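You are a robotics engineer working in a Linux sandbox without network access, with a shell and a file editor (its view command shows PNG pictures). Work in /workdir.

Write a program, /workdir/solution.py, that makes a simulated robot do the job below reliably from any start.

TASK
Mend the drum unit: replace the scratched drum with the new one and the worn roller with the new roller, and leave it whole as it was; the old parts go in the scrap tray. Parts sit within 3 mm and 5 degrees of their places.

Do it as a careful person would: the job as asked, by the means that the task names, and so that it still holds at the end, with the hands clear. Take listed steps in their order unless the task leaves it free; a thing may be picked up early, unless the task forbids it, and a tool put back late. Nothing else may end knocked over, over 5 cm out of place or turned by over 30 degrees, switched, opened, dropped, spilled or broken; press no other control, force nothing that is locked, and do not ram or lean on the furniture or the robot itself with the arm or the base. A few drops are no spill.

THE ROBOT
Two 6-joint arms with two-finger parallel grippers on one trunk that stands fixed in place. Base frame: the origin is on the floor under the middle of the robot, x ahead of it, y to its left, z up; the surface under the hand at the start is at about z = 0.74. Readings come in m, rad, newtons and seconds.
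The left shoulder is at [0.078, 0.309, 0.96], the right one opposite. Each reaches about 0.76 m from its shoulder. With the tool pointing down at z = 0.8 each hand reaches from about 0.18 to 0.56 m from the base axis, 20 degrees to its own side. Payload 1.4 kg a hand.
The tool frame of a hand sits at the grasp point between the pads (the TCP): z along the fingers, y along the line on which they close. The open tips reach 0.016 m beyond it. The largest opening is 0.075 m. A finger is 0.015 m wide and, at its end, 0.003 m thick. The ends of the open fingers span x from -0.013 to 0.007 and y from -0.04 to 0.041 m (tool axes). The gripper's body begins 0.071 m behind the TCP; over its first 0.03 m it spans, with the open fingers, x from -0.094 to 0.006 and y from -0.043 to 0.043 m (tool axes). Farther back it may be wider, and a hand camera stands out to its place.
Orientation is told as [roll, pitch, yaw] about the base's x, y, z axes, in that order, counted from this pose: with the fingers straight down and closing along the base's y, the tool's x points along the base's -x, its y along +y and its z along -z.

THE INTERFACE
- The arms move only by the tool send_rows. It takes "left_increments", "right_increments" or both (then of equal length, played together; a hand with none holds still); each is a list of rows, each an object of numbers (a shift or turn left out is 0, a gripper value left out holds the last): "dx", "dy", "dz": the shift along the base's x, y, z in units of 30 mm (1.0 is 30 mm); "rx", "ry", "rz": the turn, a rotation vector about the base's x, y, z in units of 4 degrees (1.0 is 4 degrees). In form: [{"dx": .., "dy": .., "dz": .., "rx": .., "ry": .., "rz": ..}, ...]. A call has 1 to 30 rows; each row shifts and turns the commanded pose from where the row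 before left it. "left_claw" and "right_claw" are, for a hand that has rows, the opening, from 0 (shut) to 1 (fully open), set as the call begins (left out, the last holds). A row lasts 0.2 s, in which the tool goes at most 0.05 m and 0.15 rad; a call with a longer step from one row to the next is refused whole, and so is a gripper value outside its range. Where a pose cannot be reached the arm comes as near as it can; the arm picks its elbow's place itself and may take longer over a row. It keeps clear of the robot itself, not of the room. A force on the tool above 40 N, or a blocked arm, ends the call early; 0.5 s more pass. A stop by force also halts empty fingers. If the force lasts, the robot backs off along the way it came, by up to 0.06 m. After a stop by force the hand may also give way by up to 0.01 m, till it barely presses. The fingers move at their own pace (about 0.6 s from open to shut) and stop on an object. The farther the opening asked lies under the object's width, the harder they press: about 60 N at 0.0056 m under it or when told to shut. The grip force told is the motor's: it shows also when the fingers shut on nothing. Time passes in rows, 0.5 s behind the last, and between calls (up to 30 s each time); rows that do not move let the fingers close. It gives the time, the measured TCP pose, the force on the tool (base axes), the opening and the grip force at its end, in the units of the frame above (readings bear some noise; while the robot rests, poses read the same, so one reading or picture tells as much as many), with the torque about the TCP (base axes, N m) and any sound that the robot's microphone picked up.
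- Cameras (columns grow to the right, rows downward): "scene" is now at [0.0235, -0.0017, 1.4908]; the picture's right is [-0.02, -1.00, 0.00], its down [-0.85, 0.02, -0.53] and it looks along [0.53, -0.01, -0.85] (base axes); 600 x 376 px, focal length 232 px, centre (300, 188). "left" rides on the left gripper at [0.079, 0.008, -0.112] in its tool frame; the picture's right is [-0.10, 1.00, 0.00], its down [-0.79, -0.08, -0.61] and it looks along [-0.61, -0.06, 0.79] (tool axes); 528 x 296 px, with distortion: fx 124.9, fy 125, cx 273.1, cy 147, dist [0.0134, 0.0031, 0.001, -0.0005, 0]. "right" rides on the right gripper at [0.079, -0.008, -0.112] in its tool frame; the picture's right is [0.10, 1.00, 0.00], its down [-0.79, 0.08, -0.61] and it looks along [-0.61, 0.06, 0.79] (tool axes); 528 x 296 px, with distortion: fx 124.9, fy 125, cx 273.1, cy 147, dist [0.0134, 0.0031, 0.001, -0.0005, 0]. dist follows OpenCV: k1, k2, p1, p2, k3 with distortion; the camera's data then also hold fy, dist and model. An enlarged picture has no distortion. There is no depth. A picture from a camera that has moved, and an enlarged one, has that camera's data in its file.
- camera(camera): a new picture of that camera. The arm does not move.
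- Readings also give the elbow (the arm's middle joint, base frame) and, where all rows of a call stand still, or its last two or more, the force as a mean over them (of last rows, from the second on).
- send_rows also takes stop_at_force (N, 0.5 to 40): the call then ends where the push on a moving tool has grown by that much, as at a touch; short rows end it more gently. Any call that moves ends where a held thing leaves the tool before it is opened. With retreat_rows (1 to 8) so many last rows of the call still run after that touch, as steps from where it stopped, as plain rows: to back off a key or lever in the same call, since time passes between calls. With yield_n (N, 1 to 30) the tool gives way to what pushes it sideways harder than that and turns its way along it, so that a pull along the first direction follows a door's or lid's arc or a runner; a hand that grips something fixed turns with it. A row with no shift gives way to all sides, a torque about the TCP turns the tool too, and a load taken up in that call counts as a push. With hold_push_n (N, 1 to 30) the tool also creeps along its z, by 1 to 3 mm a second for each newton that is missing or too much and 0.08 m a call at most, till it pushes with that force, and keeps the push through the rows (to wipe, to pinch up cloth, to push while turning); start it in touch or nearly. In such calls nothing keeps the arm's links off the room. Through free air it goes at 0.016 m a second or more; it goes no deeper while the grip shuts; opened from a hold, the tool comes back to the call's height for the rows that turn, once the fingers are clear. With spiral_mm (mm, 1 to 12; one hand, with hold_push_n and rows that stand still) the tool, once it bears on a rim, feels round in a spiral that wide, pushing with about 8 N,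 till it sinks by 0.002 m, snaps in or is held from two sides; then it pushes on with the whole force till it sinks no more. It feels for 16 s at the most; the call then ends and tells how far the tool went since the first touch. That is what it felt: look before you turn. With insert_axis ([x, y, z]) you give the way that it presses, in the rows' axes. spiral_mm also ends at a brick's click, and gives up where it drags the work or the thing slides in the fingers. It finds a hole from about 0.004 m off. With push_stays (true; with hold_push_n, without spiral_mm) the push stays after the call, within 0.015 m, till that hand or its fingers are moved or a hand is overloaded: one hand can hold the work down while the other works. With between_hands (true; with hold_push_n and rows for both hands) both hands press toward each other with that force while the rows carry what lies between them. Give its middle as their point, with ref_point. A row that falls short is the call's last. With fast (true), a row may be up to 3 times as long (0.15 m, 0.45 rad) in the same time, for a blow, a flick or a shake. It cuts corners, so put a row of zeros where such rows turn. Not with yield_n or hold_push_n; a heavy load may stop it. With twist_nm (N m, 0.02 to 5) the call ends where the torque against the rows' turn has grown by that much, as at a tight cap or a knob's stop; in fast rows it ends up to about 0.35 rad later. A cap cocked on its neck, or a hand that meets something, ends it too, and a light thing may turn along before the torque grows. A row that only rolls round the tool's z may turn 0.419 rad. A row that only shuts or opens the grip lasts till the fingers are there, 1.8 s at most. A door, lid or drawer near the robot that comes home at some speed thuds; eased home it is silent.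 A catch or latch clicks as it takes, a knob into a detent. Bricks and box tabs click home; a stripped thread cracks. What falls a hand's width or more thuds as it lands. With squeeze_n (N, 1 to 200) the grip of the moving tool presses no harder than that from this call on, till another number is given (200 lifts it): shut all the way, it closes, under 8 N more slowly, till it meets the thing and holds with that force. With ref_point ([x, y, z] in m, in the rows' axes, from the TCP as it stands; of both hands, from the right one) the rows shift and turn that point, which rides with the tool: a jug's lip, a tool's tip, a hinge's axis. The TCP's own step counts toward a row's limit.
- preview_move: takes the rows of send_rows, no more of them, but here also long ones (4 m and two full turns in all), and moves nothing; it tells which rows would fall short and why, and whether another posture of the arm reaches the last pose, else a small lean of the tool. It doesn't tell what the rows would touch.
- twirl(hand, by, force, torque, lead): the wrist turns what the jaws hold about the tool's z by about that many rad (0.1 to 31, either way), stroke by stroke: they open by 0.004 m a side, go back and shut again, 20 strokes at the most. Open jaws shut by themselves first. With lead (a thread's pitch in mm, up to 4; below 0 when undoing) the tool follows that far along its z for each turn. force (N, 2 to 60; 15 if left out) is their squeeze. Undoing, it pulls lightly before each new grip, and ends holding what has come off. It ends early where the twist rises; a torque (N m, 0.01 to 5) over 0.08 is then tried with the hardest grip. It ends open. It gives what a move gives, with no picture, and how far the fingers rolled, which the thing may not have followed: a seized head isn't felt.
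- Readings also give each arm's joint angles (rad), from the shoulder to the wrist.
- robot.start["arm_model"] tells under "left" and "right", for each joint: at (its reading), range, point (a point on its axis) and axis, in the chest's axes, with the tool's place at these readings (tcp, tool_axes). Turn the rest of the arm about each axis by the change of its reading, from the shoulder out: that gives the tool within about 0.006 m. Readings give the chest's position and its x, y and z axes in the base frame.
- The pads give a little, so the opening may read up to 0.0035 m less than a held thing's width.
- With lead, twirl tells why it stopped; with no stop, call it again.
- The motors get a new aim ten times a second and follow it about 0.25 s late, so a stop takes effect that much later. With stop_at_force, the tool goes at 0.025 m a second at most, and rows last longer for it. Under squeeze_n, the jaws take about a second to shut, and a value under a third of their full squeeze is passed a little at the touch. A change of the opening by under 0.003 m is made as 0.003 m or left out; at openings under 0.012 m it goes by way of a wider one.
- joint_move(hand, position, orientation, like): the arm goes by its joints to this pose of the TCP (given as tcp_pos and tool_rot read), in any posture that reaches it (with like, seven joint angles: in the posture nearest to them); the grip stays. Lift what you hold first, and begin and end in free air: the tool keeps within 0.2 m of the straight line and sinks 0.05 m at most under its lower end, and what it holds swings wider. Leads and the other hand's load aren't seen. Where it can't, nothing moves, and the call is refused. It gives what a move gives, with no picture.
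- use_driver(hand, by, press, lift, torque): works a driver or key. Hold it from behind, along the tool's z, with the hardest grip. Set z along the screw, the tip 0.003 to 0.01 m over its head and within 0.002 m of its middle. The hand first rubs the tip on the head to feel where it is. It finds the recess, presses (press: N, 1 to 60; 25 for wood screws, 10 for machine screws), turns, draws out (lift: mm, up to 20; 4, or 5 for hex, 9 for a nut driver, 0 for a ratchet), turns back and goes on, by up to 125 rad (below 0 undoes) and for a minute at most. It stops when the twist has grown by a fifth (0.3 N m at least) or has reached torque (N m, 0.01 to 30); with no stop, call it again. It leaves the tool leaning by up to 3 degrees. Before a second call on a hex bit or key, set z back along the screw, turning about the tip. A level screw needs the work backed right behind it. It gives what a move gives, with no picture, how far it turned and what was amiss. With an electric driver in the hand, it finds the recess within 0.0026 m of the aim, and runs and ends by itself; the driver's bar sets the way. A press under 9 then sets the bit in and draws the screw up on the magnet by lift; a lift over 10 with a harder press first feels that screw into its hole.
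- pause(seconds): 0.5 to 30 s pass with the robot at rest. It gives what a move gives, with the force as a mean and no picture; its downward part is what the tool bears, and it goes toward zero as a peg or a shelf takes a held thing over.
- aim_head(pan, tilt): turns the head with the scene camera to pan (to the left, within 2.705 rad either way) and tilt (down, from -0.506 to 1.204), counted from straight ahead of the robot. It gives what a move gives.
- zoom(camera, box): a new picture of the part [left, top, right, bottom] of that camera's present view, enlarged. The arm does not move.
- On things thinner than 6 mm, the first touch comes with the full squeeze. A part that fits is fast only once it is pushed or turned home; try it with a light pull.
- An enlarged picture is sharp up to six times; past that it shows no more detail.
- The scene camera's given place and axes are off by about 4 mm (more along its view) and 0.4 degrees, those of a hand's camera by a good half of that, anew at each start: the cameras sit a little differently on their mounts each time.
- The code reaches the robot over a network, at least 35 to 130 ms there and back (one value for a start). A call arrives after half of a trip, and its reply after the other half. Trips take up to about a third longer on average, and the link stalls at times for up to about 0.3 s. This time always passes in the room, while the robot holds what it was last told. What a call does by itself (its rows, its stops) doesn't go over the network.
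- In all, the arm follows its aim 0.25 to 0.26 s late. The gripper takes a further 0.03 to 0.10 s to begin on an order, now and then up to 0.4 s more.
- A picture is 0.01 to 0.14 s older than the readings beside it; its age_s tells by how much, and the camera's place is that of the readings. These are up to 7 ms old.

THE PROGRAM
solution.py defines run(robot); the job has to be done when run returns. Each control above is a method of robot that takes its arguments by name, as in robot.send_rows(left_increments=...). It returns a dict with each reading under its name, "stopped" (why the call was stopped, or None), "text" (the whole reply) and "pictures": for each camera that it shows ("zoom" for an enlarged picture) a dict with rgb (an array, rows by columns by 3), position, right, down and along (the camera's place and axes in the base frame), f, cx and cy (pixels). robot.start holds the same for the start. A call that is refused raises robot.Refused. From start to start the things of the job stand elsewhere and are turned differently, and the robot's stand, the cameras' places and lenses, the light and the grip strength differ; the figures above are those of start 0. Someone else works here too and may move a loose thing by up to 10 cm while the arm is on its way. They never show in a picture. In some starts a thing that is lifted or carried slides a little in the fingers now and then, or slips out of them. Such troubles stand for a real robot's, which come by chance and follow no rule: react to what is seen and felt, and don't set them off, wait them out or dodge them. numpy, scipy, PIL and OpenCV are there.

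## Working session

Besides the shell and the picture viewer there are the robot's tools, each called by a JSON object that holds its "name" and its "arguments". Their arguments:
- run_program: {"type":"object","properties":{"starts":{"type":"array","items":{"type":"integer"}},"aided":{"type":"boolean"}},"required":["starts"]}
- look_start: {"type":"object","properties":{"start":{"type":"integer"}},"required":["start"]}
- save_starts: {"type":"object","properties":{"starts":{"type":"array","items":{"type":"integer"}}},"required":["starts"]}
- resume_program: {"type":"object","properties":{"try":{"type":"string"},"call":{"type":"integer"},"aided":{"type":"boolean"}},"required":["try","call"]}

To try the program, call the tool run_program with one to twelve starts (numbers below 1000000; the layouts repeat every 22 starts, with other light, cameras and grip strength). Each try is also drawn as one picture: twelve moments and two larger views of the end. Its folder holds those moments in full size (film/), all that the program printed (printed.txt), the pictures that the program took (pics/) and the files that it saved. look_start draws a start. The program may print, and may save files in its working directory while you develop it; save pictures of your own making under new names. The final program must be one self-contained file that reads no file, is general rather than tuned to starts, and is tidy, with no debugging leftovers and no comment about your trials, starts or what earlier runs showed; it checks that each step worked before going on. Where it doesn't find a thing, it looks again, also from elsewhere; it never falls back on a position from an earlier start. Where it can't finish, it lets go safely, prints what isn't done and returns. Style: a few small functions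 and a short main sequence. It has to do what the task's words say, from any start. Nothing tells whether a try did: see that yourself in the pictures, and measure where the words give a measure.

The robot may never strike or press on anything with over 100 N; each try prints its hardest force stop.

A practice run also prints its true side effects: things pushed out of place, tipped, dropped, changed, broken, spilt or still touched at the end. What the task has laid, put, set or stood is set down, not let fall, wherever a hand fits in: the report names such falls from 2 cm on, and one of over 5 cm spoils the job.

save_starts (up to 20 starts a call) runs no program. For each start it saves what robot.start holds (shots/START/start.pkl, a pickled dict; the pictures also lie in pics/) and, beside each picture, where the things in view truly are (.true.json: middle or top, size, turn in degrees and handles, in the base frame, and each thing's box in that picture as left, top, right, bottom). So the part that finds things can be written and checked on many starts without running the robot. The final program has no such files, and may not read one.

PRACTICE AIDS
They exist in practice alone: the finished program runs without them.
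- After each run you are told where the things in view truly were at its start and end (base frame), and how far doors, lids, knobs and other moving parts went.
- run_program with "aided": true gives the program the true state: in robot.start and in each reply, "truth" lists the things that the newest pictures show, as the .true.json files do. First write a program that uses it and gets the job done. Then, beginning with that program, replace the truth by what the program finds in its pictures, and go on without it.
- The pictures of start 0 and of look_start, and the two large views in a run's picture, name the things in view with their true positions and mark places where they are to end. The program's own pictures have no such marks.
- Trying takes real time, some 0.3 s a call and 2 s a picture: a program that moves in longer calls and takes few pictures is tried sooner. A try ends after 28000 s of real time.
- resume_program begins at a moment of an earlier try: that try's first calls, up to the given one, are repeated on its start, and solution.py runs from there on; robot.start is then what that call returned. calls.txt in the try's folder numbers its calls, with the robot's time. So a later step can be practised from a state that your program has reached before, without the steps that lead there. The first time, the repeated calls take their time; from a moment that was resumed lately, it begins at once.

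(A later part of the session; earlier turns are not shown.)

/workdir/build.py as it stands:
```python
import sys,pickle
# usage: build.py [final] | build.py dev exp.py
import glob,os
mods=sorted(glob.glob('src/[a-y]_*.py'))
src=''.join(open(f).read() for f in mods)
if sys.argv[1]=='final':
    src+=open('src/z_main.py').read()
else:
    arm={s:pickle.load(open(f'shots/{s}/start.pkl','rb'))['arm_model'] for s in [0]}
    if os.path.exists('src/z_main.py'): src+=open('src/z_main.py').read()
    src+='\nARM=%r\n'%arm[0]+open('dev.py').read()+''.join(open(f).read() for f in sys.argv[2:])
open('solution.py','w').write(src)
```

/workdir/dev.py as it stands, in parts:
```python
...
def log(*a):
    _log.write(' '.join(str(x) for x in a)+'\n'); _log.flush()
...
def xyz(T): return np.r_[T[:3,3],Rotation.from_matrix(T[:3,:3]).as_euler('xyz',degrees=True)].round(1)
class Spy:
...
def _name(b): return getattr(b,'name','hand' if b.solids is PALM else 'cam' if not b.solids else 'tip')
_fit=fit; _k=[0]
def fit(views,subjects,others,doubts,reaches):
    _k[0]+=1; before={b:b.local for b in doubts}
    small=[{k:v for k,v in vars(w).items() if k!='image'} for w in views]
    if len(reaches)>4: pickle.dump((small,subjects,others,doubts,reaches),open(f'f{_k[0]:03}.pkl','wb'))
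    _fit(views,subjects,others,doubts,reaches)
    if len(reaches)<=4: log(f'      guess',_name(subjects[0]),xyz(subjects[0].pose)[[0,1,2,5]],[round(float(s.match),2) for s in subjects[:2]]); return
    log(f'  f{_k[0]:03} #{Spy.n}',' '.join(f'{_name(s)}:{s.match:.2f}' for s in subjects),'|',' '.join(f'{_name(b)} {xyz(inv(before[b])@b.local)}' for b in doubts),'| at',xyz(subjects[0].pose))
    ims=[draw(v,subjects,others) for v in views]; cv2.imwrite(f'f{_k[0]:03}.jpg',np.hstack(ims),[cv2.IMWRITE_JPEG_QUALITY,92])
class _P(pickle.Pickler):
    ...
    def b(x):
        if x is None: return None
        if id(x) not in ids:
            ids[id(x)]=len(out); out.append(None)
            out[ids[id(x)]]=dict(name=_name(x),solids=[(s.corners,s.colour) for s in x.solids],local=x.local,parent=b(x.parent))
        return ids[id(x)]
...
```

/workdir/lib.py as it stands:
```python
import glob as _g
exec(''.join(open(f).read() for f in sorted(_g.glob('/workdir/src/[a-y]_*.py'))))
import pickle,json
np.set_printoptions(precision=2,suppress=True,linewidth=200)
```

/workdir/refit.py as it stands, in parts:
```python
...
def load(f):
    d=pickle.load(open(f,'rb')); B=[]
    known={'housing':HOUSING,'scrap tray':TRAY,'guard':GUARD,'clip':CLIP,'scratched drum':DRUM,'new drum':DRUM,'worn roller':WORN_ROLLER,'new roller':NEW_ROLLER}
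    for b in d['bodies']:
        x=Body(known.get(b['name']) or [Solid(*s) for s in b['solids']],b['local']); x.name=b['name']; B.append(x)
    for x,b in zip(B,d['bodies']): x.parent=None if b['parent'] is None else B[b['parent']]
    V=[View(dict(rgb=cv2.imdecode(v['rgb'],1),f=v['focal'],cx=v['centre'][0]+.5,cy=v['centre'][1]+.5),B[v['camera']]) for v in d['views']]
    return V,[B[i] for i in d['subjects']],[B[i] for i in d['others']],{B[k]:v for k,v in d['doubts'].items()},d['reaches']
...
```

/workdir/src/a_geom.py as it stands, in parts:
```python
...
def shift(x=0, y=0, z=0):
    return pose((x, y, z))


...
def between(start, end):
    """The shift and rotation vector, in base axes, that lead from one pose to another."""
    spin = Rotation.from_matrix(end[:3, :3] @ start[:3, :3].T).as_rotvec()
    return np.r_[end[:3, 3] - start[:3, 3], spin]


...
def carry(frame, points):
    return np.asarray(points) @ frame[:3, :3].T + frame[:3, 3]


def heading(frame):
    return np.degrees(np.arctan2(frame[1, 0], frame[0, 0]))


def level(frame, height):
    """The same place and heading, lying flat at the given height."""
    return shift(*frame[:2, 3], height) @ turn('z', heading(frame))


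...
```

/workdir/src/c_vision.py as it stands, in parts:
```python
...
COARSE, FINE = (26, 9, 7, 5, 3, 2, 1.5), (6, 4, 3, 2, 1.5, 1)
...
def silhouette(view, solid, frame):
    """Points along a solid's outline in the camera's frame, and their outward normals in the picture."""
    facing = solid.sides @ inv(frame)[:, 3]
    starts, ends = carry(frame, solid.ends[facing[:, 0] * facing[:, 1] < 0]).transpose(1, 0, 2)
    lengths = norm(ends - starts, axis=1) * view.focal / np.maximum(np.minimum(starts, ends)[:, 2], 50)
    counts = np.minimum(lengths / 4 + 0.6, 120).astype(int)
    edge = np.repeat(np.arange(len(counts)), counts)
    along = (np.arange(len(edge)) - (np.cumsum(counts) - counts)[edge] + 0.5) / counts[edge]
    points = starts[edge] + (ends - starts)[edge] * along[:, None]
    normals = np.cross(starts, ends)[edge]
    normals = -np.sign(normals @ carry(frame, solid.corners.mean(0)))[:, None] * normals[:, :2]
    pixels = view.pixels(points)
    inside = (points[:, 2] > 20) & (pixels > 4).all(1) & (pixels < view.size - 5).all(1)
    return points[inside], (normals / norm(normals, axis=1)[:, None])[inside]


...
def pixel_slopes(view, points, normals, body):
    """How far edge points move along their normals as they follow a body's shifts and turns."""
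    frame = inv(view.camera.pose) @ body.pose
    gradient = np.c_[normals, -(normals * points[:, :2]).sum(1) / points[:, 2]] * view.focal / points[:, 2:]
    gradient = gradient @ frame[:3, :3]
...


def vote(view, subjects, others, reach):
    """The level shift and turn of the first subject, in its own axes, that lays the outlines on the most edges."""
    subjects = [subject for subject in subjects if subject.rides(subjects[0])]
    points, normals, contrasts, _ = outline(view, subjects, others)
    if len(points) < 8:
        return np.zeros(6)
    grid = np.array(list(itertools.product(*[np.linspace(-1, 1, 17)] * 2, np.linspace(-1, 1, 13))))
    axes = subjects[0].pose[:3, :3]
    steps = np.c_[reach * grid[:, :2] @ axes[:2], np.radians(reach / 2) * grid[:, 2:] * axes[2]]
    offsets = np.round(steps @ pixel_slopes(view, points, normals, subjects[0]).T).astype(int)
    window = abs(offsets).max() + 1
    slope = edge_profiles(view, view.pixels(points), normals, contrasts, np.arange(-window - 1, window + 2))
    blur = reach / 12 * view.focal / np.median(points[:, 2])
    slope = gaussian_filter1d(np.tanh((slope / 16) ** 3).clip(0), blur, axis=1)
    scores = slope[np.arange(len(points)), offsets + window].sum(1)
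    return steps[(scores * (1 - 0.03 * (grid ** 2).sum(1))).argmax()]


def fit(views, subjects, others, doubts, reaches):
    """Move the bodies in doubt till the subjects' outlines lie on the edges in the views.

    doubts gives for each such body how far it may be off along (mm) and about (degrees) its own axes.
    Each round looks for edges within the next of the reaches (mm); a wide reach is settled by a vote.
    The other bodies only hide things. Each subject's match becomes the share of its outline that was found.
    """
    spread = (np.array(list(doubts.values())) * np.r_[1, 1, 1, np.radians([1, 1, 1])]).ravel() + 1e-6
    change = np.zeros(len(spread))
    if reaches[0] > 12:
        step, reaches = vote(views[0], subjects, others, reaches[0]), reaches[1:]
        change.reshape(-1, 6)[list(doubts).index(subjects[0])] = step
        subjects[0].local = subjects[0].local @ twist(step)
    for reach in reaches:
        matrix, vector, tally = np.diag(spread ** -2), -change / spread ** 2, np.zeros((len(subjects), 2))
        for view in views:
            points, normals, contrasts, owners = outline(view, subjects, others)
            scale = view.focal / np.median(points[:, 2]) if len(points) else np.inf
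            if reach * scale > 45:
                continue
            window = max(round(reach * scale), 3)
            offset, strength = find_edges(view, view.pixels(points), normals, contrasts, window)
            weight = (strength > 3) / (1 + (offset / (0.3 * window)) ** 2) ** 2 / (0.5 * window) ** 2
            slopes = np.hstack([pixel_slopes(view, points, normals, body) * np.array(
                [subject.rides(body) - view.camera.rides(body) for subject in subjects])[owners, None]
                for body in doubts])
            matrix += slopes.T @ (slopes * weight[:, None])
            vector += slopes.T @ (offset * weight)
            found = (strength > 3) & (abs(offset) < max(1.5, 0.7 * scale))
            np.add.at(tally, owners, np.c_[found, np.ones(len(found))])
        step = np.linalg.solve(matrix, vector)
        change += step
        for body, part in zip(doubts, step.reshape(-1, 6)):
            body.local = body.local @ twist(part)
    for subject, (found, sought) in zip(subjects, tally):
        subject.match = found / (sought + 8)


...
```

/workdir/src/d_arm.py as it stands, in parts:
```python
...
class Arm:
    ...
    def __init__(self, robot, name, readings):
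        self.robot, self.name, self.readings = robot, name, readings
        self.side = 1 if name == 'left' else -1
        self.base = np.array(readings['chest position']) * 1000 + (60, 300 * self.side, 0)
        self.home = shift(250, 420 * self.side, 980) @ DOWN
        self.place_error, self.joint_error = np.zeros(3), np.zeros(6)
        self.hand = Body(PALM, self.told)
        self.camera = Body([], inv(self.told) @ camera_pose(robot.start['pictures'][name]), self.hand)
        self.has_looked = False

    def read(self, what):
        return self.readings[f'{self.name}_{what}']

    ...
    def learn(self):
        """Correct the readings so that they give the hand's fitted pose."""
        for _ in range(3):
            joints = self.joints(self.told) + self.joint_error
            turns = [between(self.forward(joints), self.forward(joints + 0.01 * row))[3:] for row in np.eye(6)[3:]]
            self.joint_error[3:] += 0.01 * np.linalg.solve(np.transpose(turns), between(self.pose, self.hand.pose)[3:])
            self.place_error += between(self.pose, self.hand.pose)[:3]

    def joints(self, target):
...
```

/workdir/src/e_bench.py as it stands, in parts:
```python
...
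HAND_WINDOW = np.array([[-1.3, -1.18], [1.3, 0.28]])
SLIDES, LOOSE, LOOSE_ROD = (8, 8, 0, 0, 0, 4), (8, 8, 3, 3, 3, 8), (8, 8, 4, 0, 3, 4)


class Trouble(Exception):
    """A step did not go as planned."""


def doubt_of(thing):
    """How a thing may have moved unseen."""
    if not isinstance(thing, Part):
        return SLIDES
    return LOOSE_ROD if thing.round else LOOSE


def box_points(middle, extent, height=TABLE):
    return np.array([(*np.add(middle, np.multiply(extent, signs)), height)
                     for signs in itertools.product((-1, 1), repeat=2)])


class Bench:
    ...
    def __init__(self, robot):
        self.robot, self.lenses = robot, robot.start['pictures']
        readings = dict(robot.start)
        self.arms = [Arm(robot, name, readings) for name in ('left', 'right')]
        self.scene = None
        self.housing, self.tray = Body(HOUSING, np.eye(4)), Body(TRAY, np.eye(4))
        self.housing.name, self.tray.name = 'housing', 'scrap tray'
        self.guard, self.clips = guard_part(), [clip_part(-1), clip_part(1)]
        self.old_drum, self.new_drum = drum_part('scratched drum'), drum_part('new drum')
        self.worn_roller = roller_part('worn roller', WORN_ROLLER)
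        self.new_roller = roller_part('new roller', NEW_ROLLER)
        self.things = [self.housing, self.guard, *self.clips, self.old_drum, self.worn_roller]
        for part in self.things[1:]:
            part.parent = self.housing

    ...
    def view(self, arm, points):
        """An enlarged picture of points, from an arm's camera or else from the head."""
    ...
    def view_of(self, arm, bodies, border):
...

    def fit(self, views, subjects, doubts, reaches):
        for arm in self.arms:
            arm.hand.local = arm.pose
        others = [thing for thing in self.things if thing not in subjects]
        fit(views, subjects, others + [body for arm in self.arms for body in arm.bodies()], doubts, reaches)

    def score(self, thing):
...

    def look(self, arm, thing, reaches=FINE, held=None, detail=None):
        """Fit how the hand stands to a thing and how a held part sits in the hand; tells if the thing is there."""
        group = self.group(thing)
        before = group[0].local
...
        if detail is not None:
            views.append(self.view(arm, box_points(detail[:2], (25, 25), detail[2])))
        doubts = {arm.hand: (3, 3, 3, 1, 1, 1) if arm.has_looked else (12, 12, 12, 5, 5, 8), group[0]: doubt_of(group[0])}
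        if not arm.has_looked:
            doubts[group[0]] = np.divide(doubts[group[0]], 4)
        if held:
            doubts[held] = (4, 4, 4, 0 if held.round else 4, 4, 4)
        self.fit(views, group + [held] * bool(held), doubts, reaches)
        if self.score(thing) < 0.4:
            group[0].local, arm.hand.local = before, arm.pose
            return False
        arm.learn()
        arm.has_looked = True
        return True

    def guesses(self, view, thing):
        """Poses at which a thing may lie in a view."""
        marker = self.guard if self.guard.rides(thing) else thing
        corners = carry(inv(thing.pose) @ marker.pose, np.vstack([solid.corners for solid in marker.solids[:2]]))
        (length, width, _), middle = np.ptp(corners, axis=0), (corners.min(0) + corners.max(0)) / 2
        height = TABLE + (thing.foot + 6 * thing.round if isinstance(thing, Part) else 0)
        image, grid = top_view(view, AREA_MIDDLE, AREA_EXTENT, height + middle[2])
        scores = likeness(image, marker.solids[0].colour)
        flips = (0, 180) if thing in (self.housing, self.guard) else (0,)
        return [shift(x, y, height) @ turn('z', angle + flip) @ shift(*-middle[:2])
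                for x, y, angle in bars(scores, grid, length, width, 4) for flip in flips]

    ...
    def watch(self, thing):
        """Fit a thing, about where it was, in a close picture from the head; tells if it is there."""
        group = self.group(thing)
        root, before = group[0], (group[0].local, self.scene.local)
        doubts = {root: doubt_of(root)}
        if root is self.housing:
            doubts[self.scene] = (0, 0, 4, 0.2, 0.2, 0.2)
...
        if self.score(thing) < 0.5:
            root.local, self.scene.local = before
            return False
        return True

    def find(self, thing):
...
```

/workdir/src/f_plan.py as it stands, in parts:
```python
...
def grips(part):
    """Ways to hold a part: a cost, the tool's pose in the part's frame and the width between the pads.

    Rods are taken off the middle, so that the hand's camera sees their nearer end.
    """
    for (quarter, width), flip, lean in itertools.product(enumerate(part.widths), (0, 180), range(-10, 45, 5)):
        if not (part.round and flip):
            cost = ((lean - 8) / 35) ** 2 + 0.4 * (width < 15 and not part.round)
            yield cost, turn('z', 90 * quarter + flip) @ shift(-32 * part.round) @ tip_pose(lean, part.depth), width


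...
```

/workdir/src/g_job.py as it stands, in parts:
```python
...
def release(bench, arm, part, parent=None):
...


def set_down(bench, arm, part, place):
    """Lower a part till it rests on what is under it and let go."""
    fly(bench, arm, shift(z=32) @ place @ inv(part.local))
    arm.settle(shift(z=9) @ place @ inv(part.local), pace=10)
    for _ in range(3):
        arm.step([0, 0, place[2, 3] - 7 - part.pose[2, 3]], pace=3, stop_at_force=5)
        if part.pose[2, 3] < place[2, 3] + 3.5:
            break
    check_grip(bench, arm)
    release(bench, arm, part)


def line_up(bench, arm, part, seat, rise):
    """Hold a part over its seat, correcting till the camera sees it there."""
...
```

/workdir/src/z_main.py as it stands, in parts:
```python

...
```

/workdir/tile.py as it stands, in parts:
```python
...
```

```bash
cd /workdir && grep -v '^    #' runs/015_start0/log.txt | grep -v guess | sed 's/scratched drum/od/g; s/worn roller/wr/g; s/new roller/nr/g; s/new drum/nd/g; s/housing/H/g; s/  */ /g; s/-0\. /0 /g; s/\. / /g' | cut -c1-200 | head -130
```

```text
 f009 #6 H:0.91 guard:0.98 clip:0.86 clip:0.85 od:0.56 wr:0.12 | H [ 0.5 3 0 0 0 0.1] cam [0 0 8.4 0.2 0 0 ] | at [441 -70.7 740 0 0 -88.3]
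 f014 #8 scrap tray:0.87 | scrap tray [-0.3 0.1 0 0 0 -0.1] | at [ 555.5 -310.9 740 0 0 0 ]
 f019 #10 nd:0.95 | nd [-5.8 0.7 -4.9 0 -1.3 0.1] | at [480.8 177.8 752.3 0 -1.4 15.4]
 f024 #12 nr:0.85 | nr [-0.4 -0.3 -3.1 0 -0.1 0 ] | at [502.1 136 748.6 0 -0.1 15.4]
 f025 #14 tip:0.88 tip:0.88 | cam [-2 -3.4 3.3 0 0 0 ] | at [ 269.1 -49.8 863.1 -179.8 -0.3 179.9]
 f026 #18 tip:0.87 tip:0.88 | cam [-1.5 -0.2 -0.6 0 0 0 ] | at [ 272.2 -167.5 858.8 179.8 -0.1 -179.8]
 f027 #21 H:0.91 guard:0.98 clip:0.86 clip:0.85 od:0.62 wr:0.06 | H [ 0.4 1.9 0 0 0 0 ] cam [ 0 0 1.1 0.1 0 0 ] | at [442.9 -71.1 740 0 0 -88.3]
move guard #22
hold_down left #22
 f028 #25 H:0.87 guard:0.96 clip:0.81 clip:0.80 od:0.50 wr:0.00 | hand [-3.5 -0.6 -1.9 -0.1 -1.2 -5.1] H [ 1 -0.2 0 0 0 0 ] | at [442.8 -72.1 740 0 0 -88.4]
 f029 #28 H:0.88 guard:0.93 clip:0.93 clip:0.80 od:0.69 wr:0.00 | hand [-0.1 0 -0.3 -0.1 0 0 ] H [ 0.9 -0.7 0 0 0 -0.2] | at [442.1 -73 740 0 0 -88.6]
 f030 #31 H:0.91 guard:0.94 clip:0.81 clip:0.81 od:0.64 wr:0.00 | hand [ 0.1 -0.2 -0.2 0 0 0 ] H [-0.7 0.6 0 0 0 0 ] | at [442.6 -72.3 740 0 0 -88.5]
take right guard #43
 f031 #46 H:0.89 guard:0.97 clip:0.83 clip:0.85 od:0.70 wr:0.00 | hand [-4.6 13 0.4 0 -0.6 -3.6] H [ 0.7 0.8 0 0 0 -0.1] | at [443.5 -73 740 0 0 -88.6]
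 f032 #49 H:0.88 guard:0.97 clip:0.85 clip:0.87 od:0.62 wr:0.00 | hand [ 0 0.1 -0.7 -0.1 -0.4 0 ] H [ 1 1.1 0 0 0 -0.3] | at [444.6 -74 740 0 0 -88.9]
 grip [ 0 -0.6 11.8 0 -10 90 ] 58
set_down right guard #55
release right guard #60
 f033 #65 guard:0.97 | guard [12.7 -0.9 -1.3 -0.2 0.2 0.2] | at [ 339.3 -163.5 772.4 0.1 0 -88.2]
 f034 #66 H:0.79 clip:0.86 clip:0.86 od:0.94 wr:0.83 | H [10.2 5.2 0 0 0 0.4] cam [0 0 3.2 0.5 -0.1 0 ] | at [450 -84 740 0 0 -88.4]
move clip #67
hold_down right #67
 f035 #70 H:0.94 clip:0.75 clip:0.85 od:0.94 wr:0.00 | hand [-0.6 -1.2 0.5 -0.2 0.4 0 ] H [-8.2 -4.9 0 0 0 -0.4] | at [444.9 -76 740 0 0 -88.8]
 f036 #73 H:0.88 clip:0.69 clip:0.73 od:0.94 wr:0.00 | hand [-0.2 -0.2 -0.7 0.1 -0.6 0 ] H [-1.3 -0.2 0 0 0 0.2] | at [444.7 -74.7 740 0 0 -88.6]
take left clip #80
 f037 #83 H:0.93 clip:0.84 clip:0.00 od:0.88 wr:0.00 | hand [ 1.6 0 1.5 -0.8 0.6 0.1] H [ 9.2 -0.4 0 0 0 -0.1] | at [444.5 -84 740 0 0 -88.7]
 f038 #86 H:0.95 clip:0.93 clip:0.00 od:0.96 wr:0.00 | hand [0 0 -0.1 0 0.1 0 ] H [-0.1 0.2 0 0 0 0 ] | at [444.7 -83.9 740 0 0 -88.7]
 grip [ -0.5 0 11.5 0 -10 0 ] 24.2
set_down left clip #92
release left clip #97
 f039 #102 clip:0.86 | clip [-0.9 4.4 -0.2 0.1 0.1 0.3] | at [324.2 30.7 758.7 0 0.2 -88 ]
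 f040 #103 H:0.80 clip:0.83 od:0.94 wr:0.85 | H [ 0.2 10.6 0 0 0 0.2] cam [ 0 0 2.5 0.3 0 0 ] | at [455.3 -83.8 740 0 0 -88.4]
move clip #104
hold_down left #104
 f041 #107 H:0.84 clip:0.79 od:0.88 wr:0.00 | hand [-1.4 0 -0.2 0.3 1 -0.5] H [ 0.9 -9.3 0 0 0 0.4] | at [446 -85 740 0 0 -88.]
 f042 #110 H:0.85 clip:0.70 od:0.69 wr:0.90 | hand [ 0.1 0.2 0 0.2 -0.9 0.2] H [ 1.3 0.4 0 0 0 -0.1] | at [446.4 -86.3 740 0 0 -88 ]
 f043 #113 H:0.84 clip:0.75 od:0.75 wr:0.90 | hand [0 -0.1 -0.1 0 -0.1 0 ] H [-0.4 0 0 0 0 0.1] | at [446.4 -85.8 740 0 0 -88 ]
take right clip #123
 f044 #126 H:0.91 clip:0.81 od:0.90 wr:0.00 | hand [-0.9 1.2 -0.3 -0.1 0 -0.4] H [ 5.7 8.9 0 0 0 -0.6] | at [455.5 -91.3 740 0 0 -88.6]
 f045 #129 H:0.93 clip:0.94 od:0.96 wr:0.00 | hand [-0.2 0.1 -0.1 0.1 0.5 -0.1] H [ 1.1 0.5 0 0 0 -0.1] | at [456.1 -92.4 740 0 0 -88.7]
 grip [ 0.5 0 11.5 0 -10 180 ] 24.2
set_down right clip #135
release right clip #140
 f046 #145 clip:0.58 | clip [-8.5 12.2 -0.3 0.4 -0.8 0.2] | at [ 331.8 -321.6 757.5 0.3 -0.7 -88.2]
 f047 #146 H:0.78 od:0.92 wr:0.84 | H [ 5.9 12.5 0 0 0 0.1] cam [0 0 1.4 0.2 0 0 ] | at [468.7 -98 740 0 0 -88.6]
move od #146
take right od #146
 f048 #149 H:0.73 od:0.67 wr:0.00 | hand [ 0.1 -1.4 -0.4 0.8 0.6 0 ] H [ -1.2 -10.3 0 0 0 0.2] | at [458.4 -97 740 0 0 -88.4]
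 f049 #152 H:0.66 od:0.62 wr:0.00 | hand [ 0.1 -0.2 -0.2 -0.9 -0.4 0.2] H [-1 -1.2 0 0 0 0 ] | at [457.1 -96.1 740 0 0 -88.4]
 f050 #155 H:0.71 od:0.57 wr:0.00 | hand [-0.1 0 0 -0.1 -0.3 0 ] H [ 0.8 0.1 0 0 0 0 ] | at [457.2 -96.9 740 0 0 -88.5]
 grip [-31.9 0 8 0 -10 0 ] 24
set_down right od #159
release right od #166
 f051 #171 od:0.62 | od [-12.1 -6.7 -3.4 0 -1.4 0.3] | at [ 545.1 -338.2 757.8 0.1 -1.4 0.3]
 f052 #172 H:0.92 wr:0.81 | H [ 1.4 9.2 0 0 0 0.1] cam [0 0 -1.6 -0.2 0 0 ] | at [466.5 -98.1 740 0 0 -88.4]
move wr #172
take right wr #172
 f053 #175 H:0.87 wr:0.84 | hand [ 1.1 -1.1 0.4 -0.1 0.2 0.1] H [-7.1 -7.8 0 0 0 0.1] | at [458.6 -91.3 740 0 0 -88.3]
 f054 #178 H:0.90 wr:0.83 | hand [ 0.1 0 0.2 0 -0.2 0 ] H [-0.7 -0.3 0 0 0 0 ] | at [458.2 -90.6 740 0 0 -88.3]
 grip [-32.6 0 12 0 -10 0 ] 12
set_down right wr #182
release right wr #188
 f055 #193 wr:0.77 | wr [-5 -6.7 2 0 -0.9 0.2] | at [ 550.6 -296.5 751.9 -0.1 -0.8 0.2]
 f056 #194 nr:0.89 | nr [ 4.7 -2 -2.7 0 0.7 0.1] | at [507.2 135.3 745.9 0 0.6 15.6]
 f057 #195 H:0.93 | H [ 7.2 5.2 0 0 0 -0.1] cam [ 0 0 -1.1 -0.1 0 0 ] | at [463.7 -97.6 740 0 0 -88.4]
move nr #195
take left nr #195
 f058 #198 nr:0.79 | hand [-0.7 -0.4 -2.3 0.1 -0.4 0 ] nr [ 0.4 3 -4.3 0 2 0 ] | at [506.6 138.3 741.5 0 2.5 15.5]
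 f059 #201 nr:0.84 | hand [-0.2 0.3 0.8 0 -0.5 -0.1] nr [-3 -2.3 1.4 0 5.2 -0.8] | at [504.5 135.3 743.1 0 7.7 14.7]
 f060 #204 nr:0.86 | hand [-0.2 0 -0.5 0 -0.2 0 ] nr [-0.1 0.1 -1 0 1.4 -0.1] | at [504.3 135.3 742.1 -0.1 9.1 14.6]
 grip [-33.8 0 12.4 0 -15 0 ] 12
insert left nr #208
 f061 #212 H:0.93 nr:0.64 | hand [ 1.6 0 3.9 1.1 0.8 -0.2] H [ 3.7 -5 0 0 0 0.3] nr [-0.5 0.3 3.2 0 0.9 -0.4] | at [ 458.7 -101.5 740 0 0 -88.1]
line_up left nr #212
 f062 #215 H:0.93 nr:0.62 | hand [-0.1 0.2 -0.5 -0.1 0.2 0 ] H [ 0.1 -1 0 0 0 0.1] nr [-0.9 0.4 1.7 0 0.9 0 ] | at [ 457.8 -101.6 740 0 0 -88 ]
 misfit [3.2 5.5 7.2] [-3.1 5.6 2.4 1.4 2 -0.1]
 f063 #218 H:0.97 nr:0.61 | hand [ 0.1 0 0.5 0.1 0.2 0 ] H [-0.4 -0.9 0 0 0 -0.1] nr [-1 0.4 0 0 1.4 0.2] | at [ 456.8 -101.2 740 0 0 -88.1]
 misfit [2.4 5.2 4.7] [-2.3 4.7 -1.5 0.8 2 -0.5]
 f064 #221 H:0.96 nr:0.61 | hand [ 0 0.4 -0.5 -0.1 0 0.1] H [ 1.3 -2.1 0 0 0 0.7] nr [-1.2 -0.4 2.8 0 0.8 -0.4] | at [ 454.7 -102.5 740 0 0 -87.4]
 misfit [3.5 4.1 5.3] [-3.5 2.7 2.6 0.5 0.9 -1.1]
 f065 #224 H:0.44 nr:0.65 | hand [ 0.2 0.3 0.5 0 0.4 -0.1] H [ 0.4 -2.9 0 0 0 -1.5] nr [-1.7 -0.3 3.4 0 0.3 -0.1] | at [ 451.8 -103 740 0 0 -88.8]
 misfit [1.3 4.8 3.3] [-1.2 1.5 2.1 -0.5 0.9 1.8]
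 f066 #227 H:0.90 nr:0.46 | hand [ 0 -0.1 0.3 0 0.4 0.2] H [-0.4 0 0 0 0 2.3] nr [ 0.1 0.6 1.7 0 -2.1 0.7] | at [ 451.8 -102.6 740 0 0 -86.5]
 misfit [2.4 8.5 4.9] [ 2.2 -4.6 0.4 -1.7 -2.6 -1.5]
 f067 #230 H:0.95 nr:0.66 | hand [ 0.2 -0.2 0.2 0.2 -0.8 -0.2] H [ 1.1 1.1 0 0 0 0.5] nr [-1.6 0.2 1.8 0 1.6 0.1] | at [ 452.9 -103.6 740 0 0 -86 ]
 misfit [2.6 3.4 1.2] [-2.6 -2.7 1.6 -0.6 0 -0.2]
 f068 #232 H:0.88 nr:0.53 | hand [-1.2 0.9 -3.5 -0.1 -0.5 -0.1] H [-0.6 -1.5 0 0 0 0.1] nr [-1.9 0.2 2.1 0 3 0.2] | at [ 451.3 -103.1 740 0 0 -85.9]
release left nr H #232
 f069 #237 nd:0.79 | nd [ 8.1 -1.2 -2.5 0 -0.2 0.1] | at [489 178.8 749.9 0 -1.6 15.4]
 f070 #238 H:0.89 nr:0.29 | H [-1.2 5.1 0 0 0 -0.2] cam [0 0 -0.8 -0.1 0 0 ] | at [ 456.3 -101.6 740 0 0 -86.1]
move nd #238
take left nd #238
 f071 #241 nd:0.88 | hand [ 0.9 -0.1 2.4 0.1 0 0 ] nd [ 1 0.5 4.5 0 1.9 0.2] | at [489.7 179.5 754.5 0 0.3 15.6]
 f072 #244 nd:0.83 | hand [ 0.2 0.2 0.9 0 0 0 ] nd [-0.6 -1.2 1.6 0 0.2 -0.2] | at [489.5 178.2 756.1 0 0.5 15.5]
 f073 #247 nd:0.82 | hand [ 0.1 -0.2 0.3 0 0.1 0 ] nd [ 0 1.2 0.6 0 -0.9 0.3] | at [489.2 179.4 756.7 0 -0.4 15.8]
 grip [-32.7 0 8.4 0 -15 0 ] 24
insert left nd #251
 f074 #255 H:0.89 nr:0.48 nd:0.68 | hand [-1 0.2 0.8 0.2 0.4 0.1] H [-8.8 -2.1 0 0 0 0.2] nd [-1.4 -0.3 3.4 0 0.9 -0.2] | at [453.7 -93 740 0 0 -85.8]
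line_up left nd #255
 f075 #258 H:0.79 nr:0.46 nd:0.66 | hand [-0.4 0 -1.2 -1 0.2 0.3] H [-0.3 1.5 0 0 0 0 ] nd [-0.3 -0.1 0.1 0 1.2 0 ] | at [455.1 -92.6 740 0 0 -85.8]
 misfit [1.3 2.1 5.6] [ 1.3 -1.3 3.3 1.7 1.3 -0.1]
 f076 #261 H:0.84 nr:0.33 nd:0.62 | hand [-0.2 0.1 -0.6 0 -0.3 0 ] H [ 0.2 0.2 0 0 0 -0.1] nd [-0.6 0.1 -0.7 0 2.8 0 ] | at [455.3 -92.7 740 0 0 -85.9]
 misfit [0.3 2.3 5.2] [-0.2 0.9 0.8 -0.3 2.4 0.4]
 f077 #264 H:0.90 nr:0.42 nd:0.61 | hand [ 0.2 0 0.2 0.8 0.1 -0.3] H [ 0.8 -0.7 0 0 0 0.2] nd [-1.5 0 -1.7 0 3.4 0 ] | at [454.7 -93.6 740 0 0 -85.7]
 misfit [2.9 1.9 9 ] [-2.7 1 -2.3 -0.2 3.6 -0.3]
 f078 #267 H:0.87 nr:0.62 nd:0.55 | hand [0 0 0.3 -1.1 -0.5 0.4] H [-1 -0.1 0 0 0 0.1] nd [-0.9 0.5 -0.3 0 1.6 0.1] | at [454.6 -92.6 740 0 0 -85.6]
 misfit [1.1 2.3 4.9] [-1 1.3 -2 1.2 1.7 0.1]
 f079 #270 H:0.82 nr:0.17 nd:0.53 | hand [-0.5 0.3 -1.4 0.5 -0.2 -0.3] H [ 1 -0.3 0 0 0 0 ] nd [-0.1 -1.2 -3.6 0 1.9 -0.6] | at [454.3 -93.6 740 0 0 -85.6]
 misfit [1.7 1.7 4.4] [-1.7 0.6 -1.6 -0.4 1.4 -0.7]
 f080 #273 H:0.79 nr:0.47 nd:0.48 | hand [-1 0.3 -2 0.1 0 -0.1] H [ 0.2 0.4 0 0 0 0 ] nd [-0.2 -0.3 0.1 0 -1.1 -0.3] | at [454.7 -93.7 740 0 0 -85.6]
 misfit [1.1 1.3 3.2] [-1.1 0.6 1.9 0.1 -0.7 -0.4]
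 f081 #275 H:0.52 nr:0.24 nd:0.19 | hand [-0.7 0.1 -1.5 0 -0.4 0 ] H [ 0.7 1.4 0 0 0 0.8] nd [-1.6 -1.8 2.1 0 0.5 -1.2] | at [456.2 -94.3 740 0 0 -84.8]
release left nd H #275
 f082 #280 clip:0.83 | clip [-0.6 1.1 -0.3 0 0.1 -0.2] | at [325.3 31.3 758.3 0.1 0.2 -88.2]
 f083 #281 H:0.60 nd:0.10 nr:0.23 | H [11.5 -1.4 0 0 0 2.3] cam [ 0 0 -0.6 0 0 0 ] | at [ 454.3 -105.2 740 0 0 -83.3]
 f092 #283 H:0.62 nd:0.10 nr:0.29 | H [ 0.3 -0.3 0 0 0 -0.1] cam [0 0 -0.7 0 0 0 ] | at [ 454.3 -106.3 740 0 0 -83.3]
 f093 #284 H:0.25 nd:0.34 nr:0.36 | H [13.8 -3.7 0 0 0 0.1] cam [ 0 0 -3 0 0.1 0 ] | at [437 -95.8 740 0 0 90.7]
 f094 #285 H:0.19 nd:0.47 nr:0.26 | H [-15.4 0.8 0 0 0 12 ] cam [ 0 0 0.1 0 -0.2 0.1] | at [435.2 -30.2 740 0 0 88.4]
Traceback (most recent call last):
 File "solution.py", line 1129, in run
 try: _run(Spy(robot))
 ~~~~^^^^^^^^^^^^
 File "solution.py", line 1047, in run
 bench.find(bench.H)
 ~~~~~~~~~~^^^^^^^^^^^^^^^
 File "solution.py", line 707, in find
 raise Trouble(f'the {root.name} is not to be seen')
<run_path>.Trouble: the H is not to be seen
```

View /workdir/runs/015_start0/film.png

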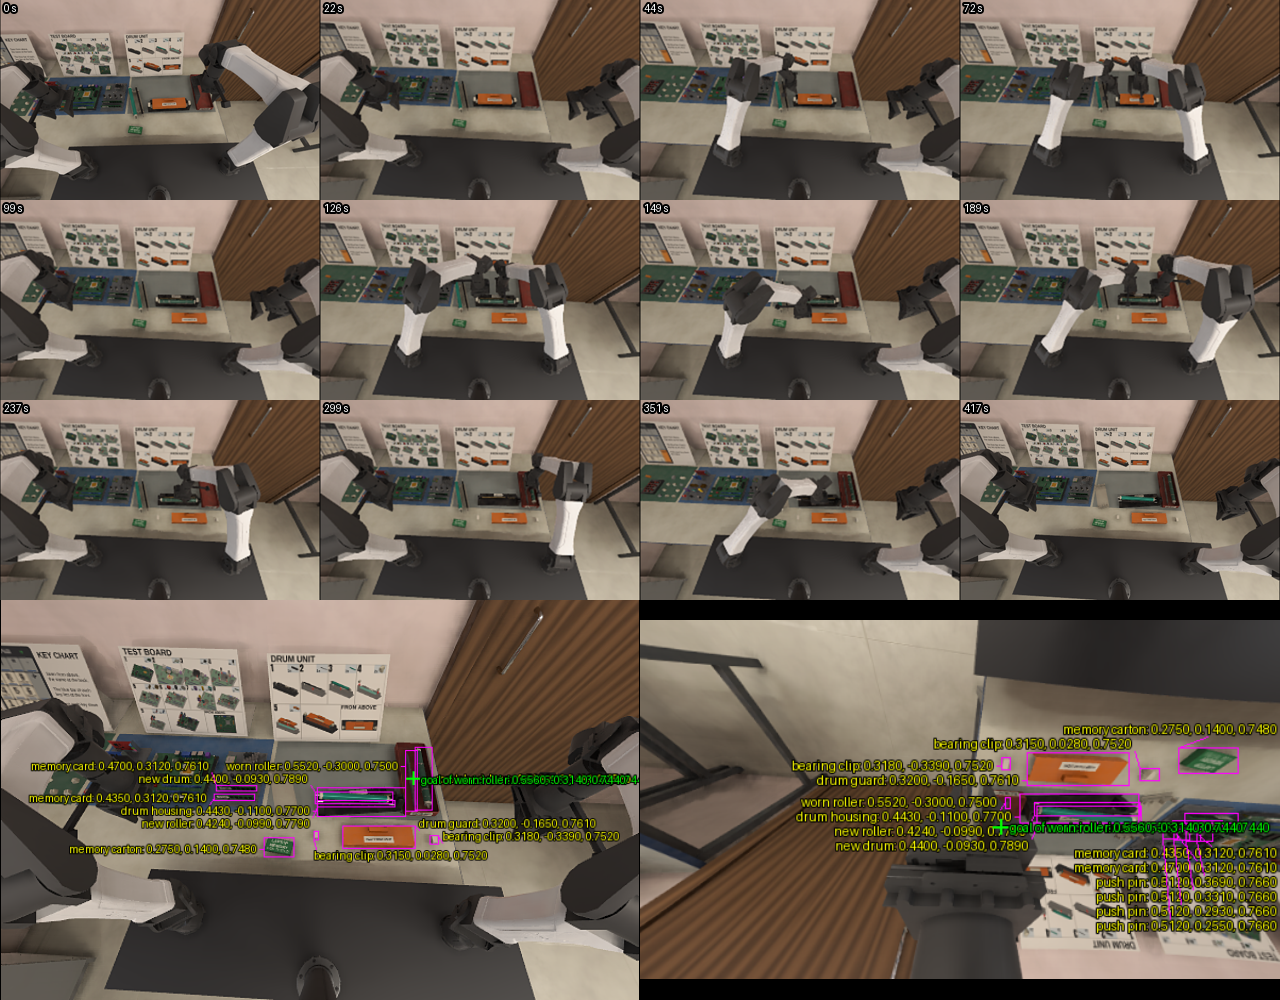

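```bash
cd /workdir && cd runs/015_start0 && python3 ../../tile.py ../../v/a.png 1 1.15 1 f024.jpg f060.jpg f062.jpg f076.jpg
```

```text
(no output)
```

View /workdir/v/a.png

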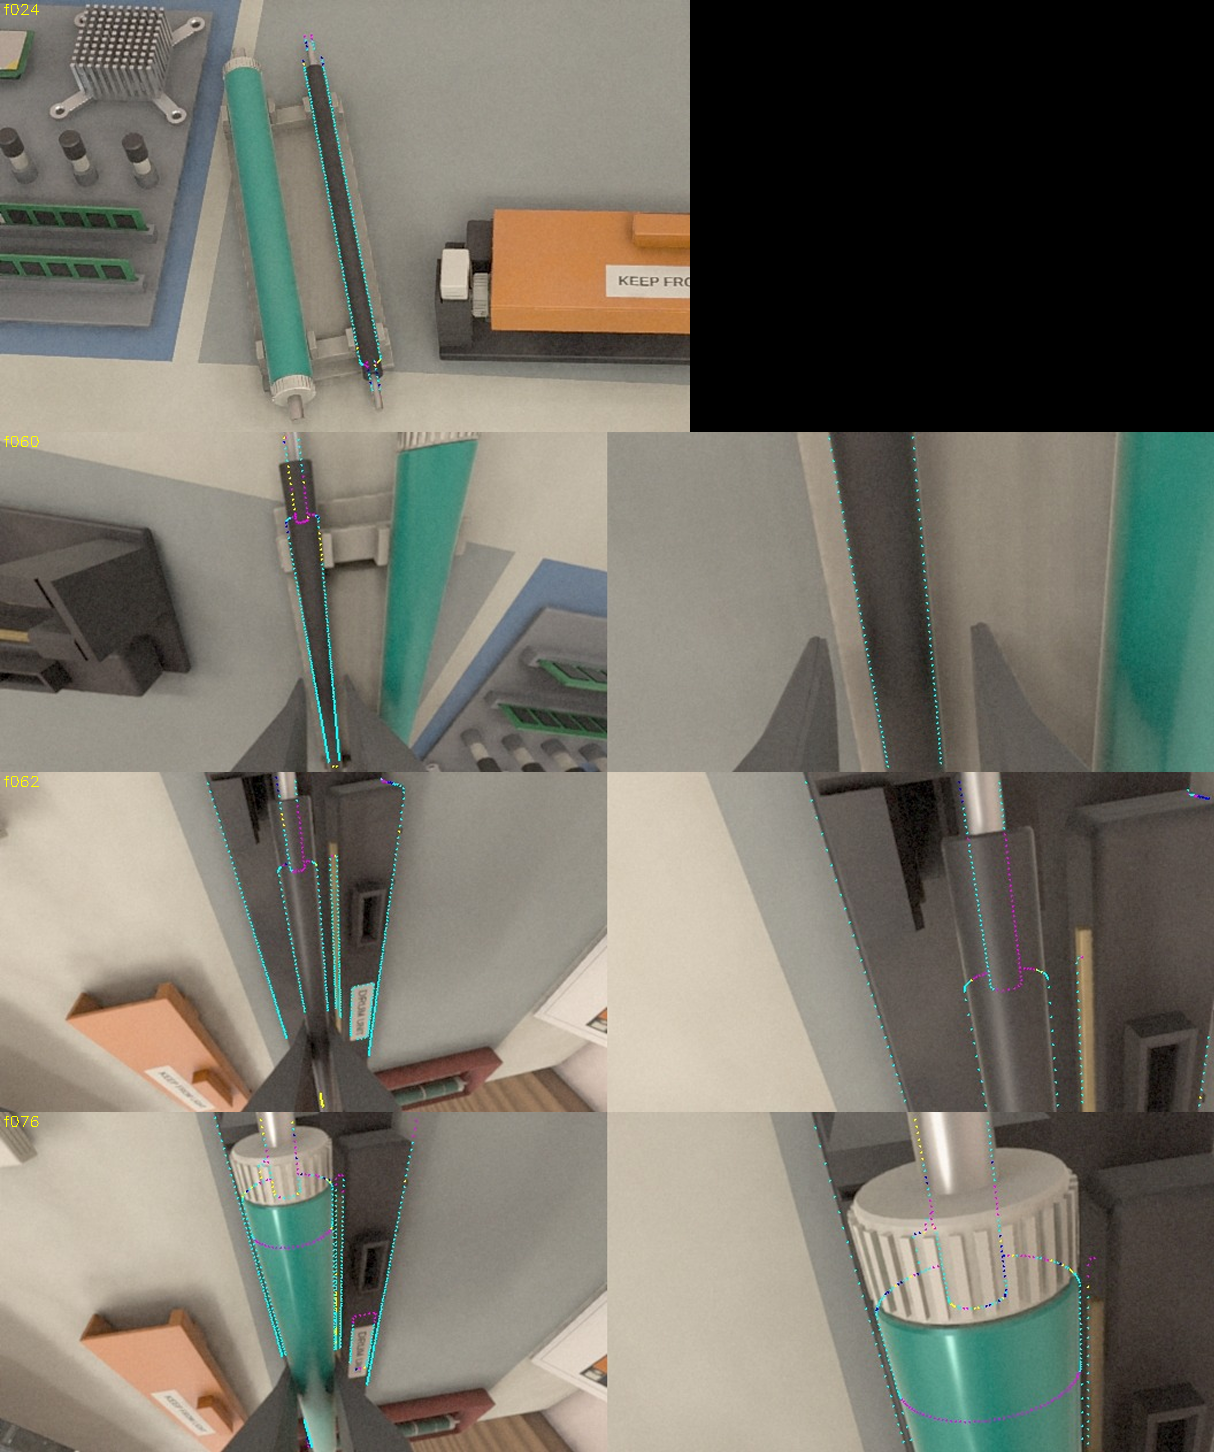

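```bash
cd /workdir && python3 - <<'E'
s=open('src/c_vision.py').read()
s=s.replace("counts = np.minimum(lengths / 4 + 0.6, 120).astype(int)","counts = np.clip(lengths / 4 + 0.5, 1, 120).astype(int)")
s=s.replace("return steps[(scores * (1 - 0.03 * (grid ** 2).sum(1))).argmax()]","return steps[(scores - 0.5 * (grid ** 2).sum(1)).argmax()]")
s=s.replace("np.zeros((len(subjects), 2))\n","np.zeros((len(subjects), 2, 2))\n")
s=s.replace("""            np.add.at(tally, owners, np.c_[found, np.ones(len(found))])
""","""            for number, subject in enumerate(subjects):
                ways = pixel_slopes(view, points, normals, subject)[:, :2] ** 2
                tally[number] += np.array([found, np.ones(len(found))]) * (owners == number) @ (ways / ways.sum(1)[:, None])
""")
s=s.replace("subject.match = found / (sought + 8)","subject.match = (found / (sought + 3)).min()")
s=s.replace("Each subject's match becomes the share of its outline that was found.","Each subject's match becomes the share of its outline that was found,\n    at its ends or along its sides, whichever is less.")
open('src/c_vision.py','w').write(s)

s=open('src/e_bench.py').read()
old=s[s.index("    def look(self"):s.index("    def guesses(self")]
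new='''    def look(self, arm, thing, reaches=FINE, held=None, detail=None):
        """Fit how the hand stands to a thing and how a held part sits in the hand; tells if the thing is there."""
        group = self.group(thing)
        root, before, subjects = group[0], group[0].local, group + [held] * bool(held)
        views = [self.view_of(arm, group, 1.5 * reaches[0])]
        if detail is not None:
            views.append(self.view(arm, box_points(detail[:2], (25, 25), detail[2])))
        doubts = {root: doubt_of(root), arm.hand: HAND_BY_UNIT if root is self.housing else HAND_BY_PART}
        if held:
            doubts[held] = HELD_ROD if held.round else HELD
        if reaches is COARSE:
            self.fit(views, subjects, doubts, COARSE)
            relative = inv(root.pose) @ arm.hand.pose
            if self.score(thing) > 0.4:
                if root is self.housing and self.watch(root):
                    arm.hand.local = root.pose @ relative
                arm.learn()
            else:
                root.local, arm.hand.local = before, arm.pose
                return False
        self.fit([*views, self.view_of(None, subjects, 10)], subjects, doubts, FINE)
        arm.learn()
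        return self.score(thing) > 0.4

'''
s=s.replace(old,new)
s=s.replace("""        doubts = {root: doubt_of(root)}
        if root is self.housing:
            doubts[self.scene] = (0, 0, 4, 0.2, 0.2, 0.2)
        self.fit([self.view_of(None, group, 25)], group, doubts, COARSE)
""","""        self.fit([self.view_of(None, group, 25)], group, {root: doubt_of(root), self.scene: self.scene_doubt}, COARSE)
""").replace("""            root.local, self.scene.local = before
            return False
""","""            root.local, self.scene.local = before
            return False
        self.scene_doubt = np.zeros(6)
""").replace("        self.scene = None\n","        self.scene, self.scene_doubt = None, (0, 0, 6, 0.2, 0.2, 0.2)\n")
s=s.replace("""        for arm in self.arms:
            arm.hand.local = arm.pose
        others""","""        others""")
s=s.replace("(8, 8, 4, 0, 3, 4)\n","(8, 8, 4, 0, 1, 4)\nHELD, HELD_ROD = (3, 3, 3, 3, 3, 3), (4, 2, 3, 0, 1.5, 1.5)\nHAND_BY_UNIT, HAND_BY_PART = (6, 6, 6, 3, 3, 3), (2, 2, 2, 0.5, 0.5, 0.5)\n")
open('src/e_bench.py','w').write(s)
s=open('src/d_arm.py').read()
s=s.replace("        self.has_looked = False\n","").replace("""            self.place_error += between(self.pose, self.hand.pose)[:3]
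""","""            self.place_error += between(self.pose, self.hand.pose)[:3]
""")
open('src/d_arm.py','w').write(s)
s=open('src/f_plan.py').read()
s=s.replace("shift(-32 * part.round)","shift(-38 * part.round)")
open('src/f_plan.py','w').write(s)

d=open('dev.py').read()
old=d[d.index("    log(f'  f{_k[0]:03}"):d.index("    ims=[draw")]
new='''    sh=lambda b:{'housing':'H','scratched drum':'od','new drum':'nd','worn roller':'wr','new roller':'nr','scrap tray':'tray','guard':'G','clip':'c'}.get(_name(b),_name(b))
    fm=lambda a:'['+' '.join(f'{x+0:g}' for x in np.round(a,1)+0.)+']'
    log(f'  f{_k[0]:03} #{Spy.n} v{len(views)}',' '.join(f'{sh(s)}{s.match*100:.0f}' for s in subjects),'|',' '.join(f'{sh(b)}{fm(xyz(inv(before[b])@b.local))}' for b in doubts if np.any(doubts[b])),'| at',fm(xyz(subjects[0].pose)[[0,1,2,5]]),*[f'{sh(b)}-true{fm(e)}' for b in subjects if b in doubts for e in [_err(b)] if e is not None])
'''
d=d.replace(old,new)
d=d.replace("_fit=fit;","""def _err(b):
    if Spy.truth is None: return
    t=Spy.truth['things'] if isinstance(Spy.truth,dict) else Spy.truth
    c=[x for x in t if _name(b) in x['name'] and 'centre' in x]
    if not c: return
    C=np.vstack([s.corners for s in b.solids]); m=carry(b.pose,(C.min(0)+C.max(0))/2); x=min(c,key=lambda x:norm(np.array(x['centre'])*1000-m))
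    return np.r_[m-np.array(x['centre'])*1000,(heading(b.pose)-x['yaw']+45)%90-45]
_fit=fit;""")
open('dev.py','w').write(d)
E
python3 refit.py runs/015_start0/f024.pkl; python3 refit.py runs/015_start0/f019.pkl; python3 refit.py runs/015_start0/f058.pkl;  python3 build.py dev
```

```text
[('new roller', np.float64(0.78))] [('new roller', array([-9.8, -0.3, -4.9, -0. , -0.3, -0. ]))] [493.  133.5 746.8  -0.   -0.3  15.4]
[('new drum', np.float64(0.92))] [('new drum', array([-5.8,  0.7, -5. ,  0. , -1.4,  0.1]))] [480.9 177.8 752.2   0.   -1.4  15.4]
[('new roller', np.float64(0.31))] [('hand', array([-0.5, -0.4, -0.8,  0.1,  0.1,  0. ])), ('new roller', array([-2.2,  3.1, -1.6, -0. , -1.9,  0.1]))] [504.1 137.7 744.3  -0.   -1.4  15.7]
```

```bash
cd /workdir && python3 refit.py runs/015_start0/f058.pkl 2
```

```text
[('new roller', np.float64(0.31))] [('hand', array([-0.5, -0.4, -0.8,  0.1,  0.1,  0. ])), ('new roller', array([-2.2,  3.1, -1.6, -0. , -1.9,  0.1]))] [504.1 137.7 744.3  -0.   -1.4  15.7]
```

View /workdir/v/a.png

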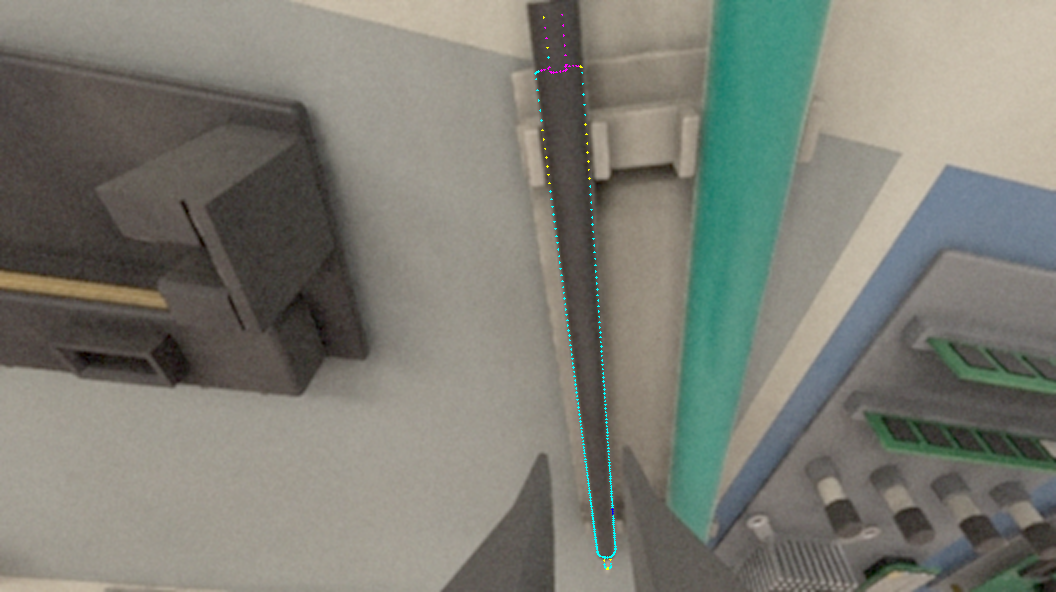

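```bash
cd /workdir && python3 - <<'E'
s=open('src/e_bench.py').read()
a=s.index("SLIDES, LOOSE"); b=s.index("\n\nclass Trouble")
s=s[:a]+"""SLIDES, LOOSE, HELD = (8, 8, 0, 0, 0, 6), (8, 8, 4, 1, 1, 6), (3, 3, 3, 2, 2, 2)
HAND_BY_UNIT, HAND_BY_PART = (6, 6, 6, 3, 3, 3), (2, 2, 2, 0.5, 0.5, 0.5)
"""+s[b:]
a=s.index("def doubt_of"); b=s.index("def box_points")
s=s[:a]+s[b:]
s=s.replace("doubts = {root: doubt_of(root), arm.hand: HAND_BY_UNIT if root is self.housing else HAND_BY_PART}","doubts = {root: SLIDES, arm.hand: HAND_BY_UNIT} if root is self.housing else {root: LOOSE, arm.hand: HAND_BY_PART}")
s=s.replace("HELD_ROD if held.round else HELD","HELD").replace("doubt_of(thing)","SLIDES").replace("doubt_of(root)","SLIDES")
open('src/e_bench.py','w').write(s)
s=open('src/g_job.py').read()
s=s.replace("""    release(bench, arm, part)

""","""    release(bench, arm, part)
    part.local = level(part.pose, place[2, 3])

""")
open('src/g_job.py','w').write(s)
E
python3 build.py dev
cat > lg.sh <<'E'
#!/bin/bash
# usage: lg.sh run [from-pattern] 
f=$(ls -d runs/$1*/ | head -1)log.txt
grep -v '^    #' $f | grep -v guess | sed 's/  */ /g; s/-0\. /0 /g; s/\. / /g' | cut -c1-210
E
chmod +x lg.sh
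```

```text
(no output)
```

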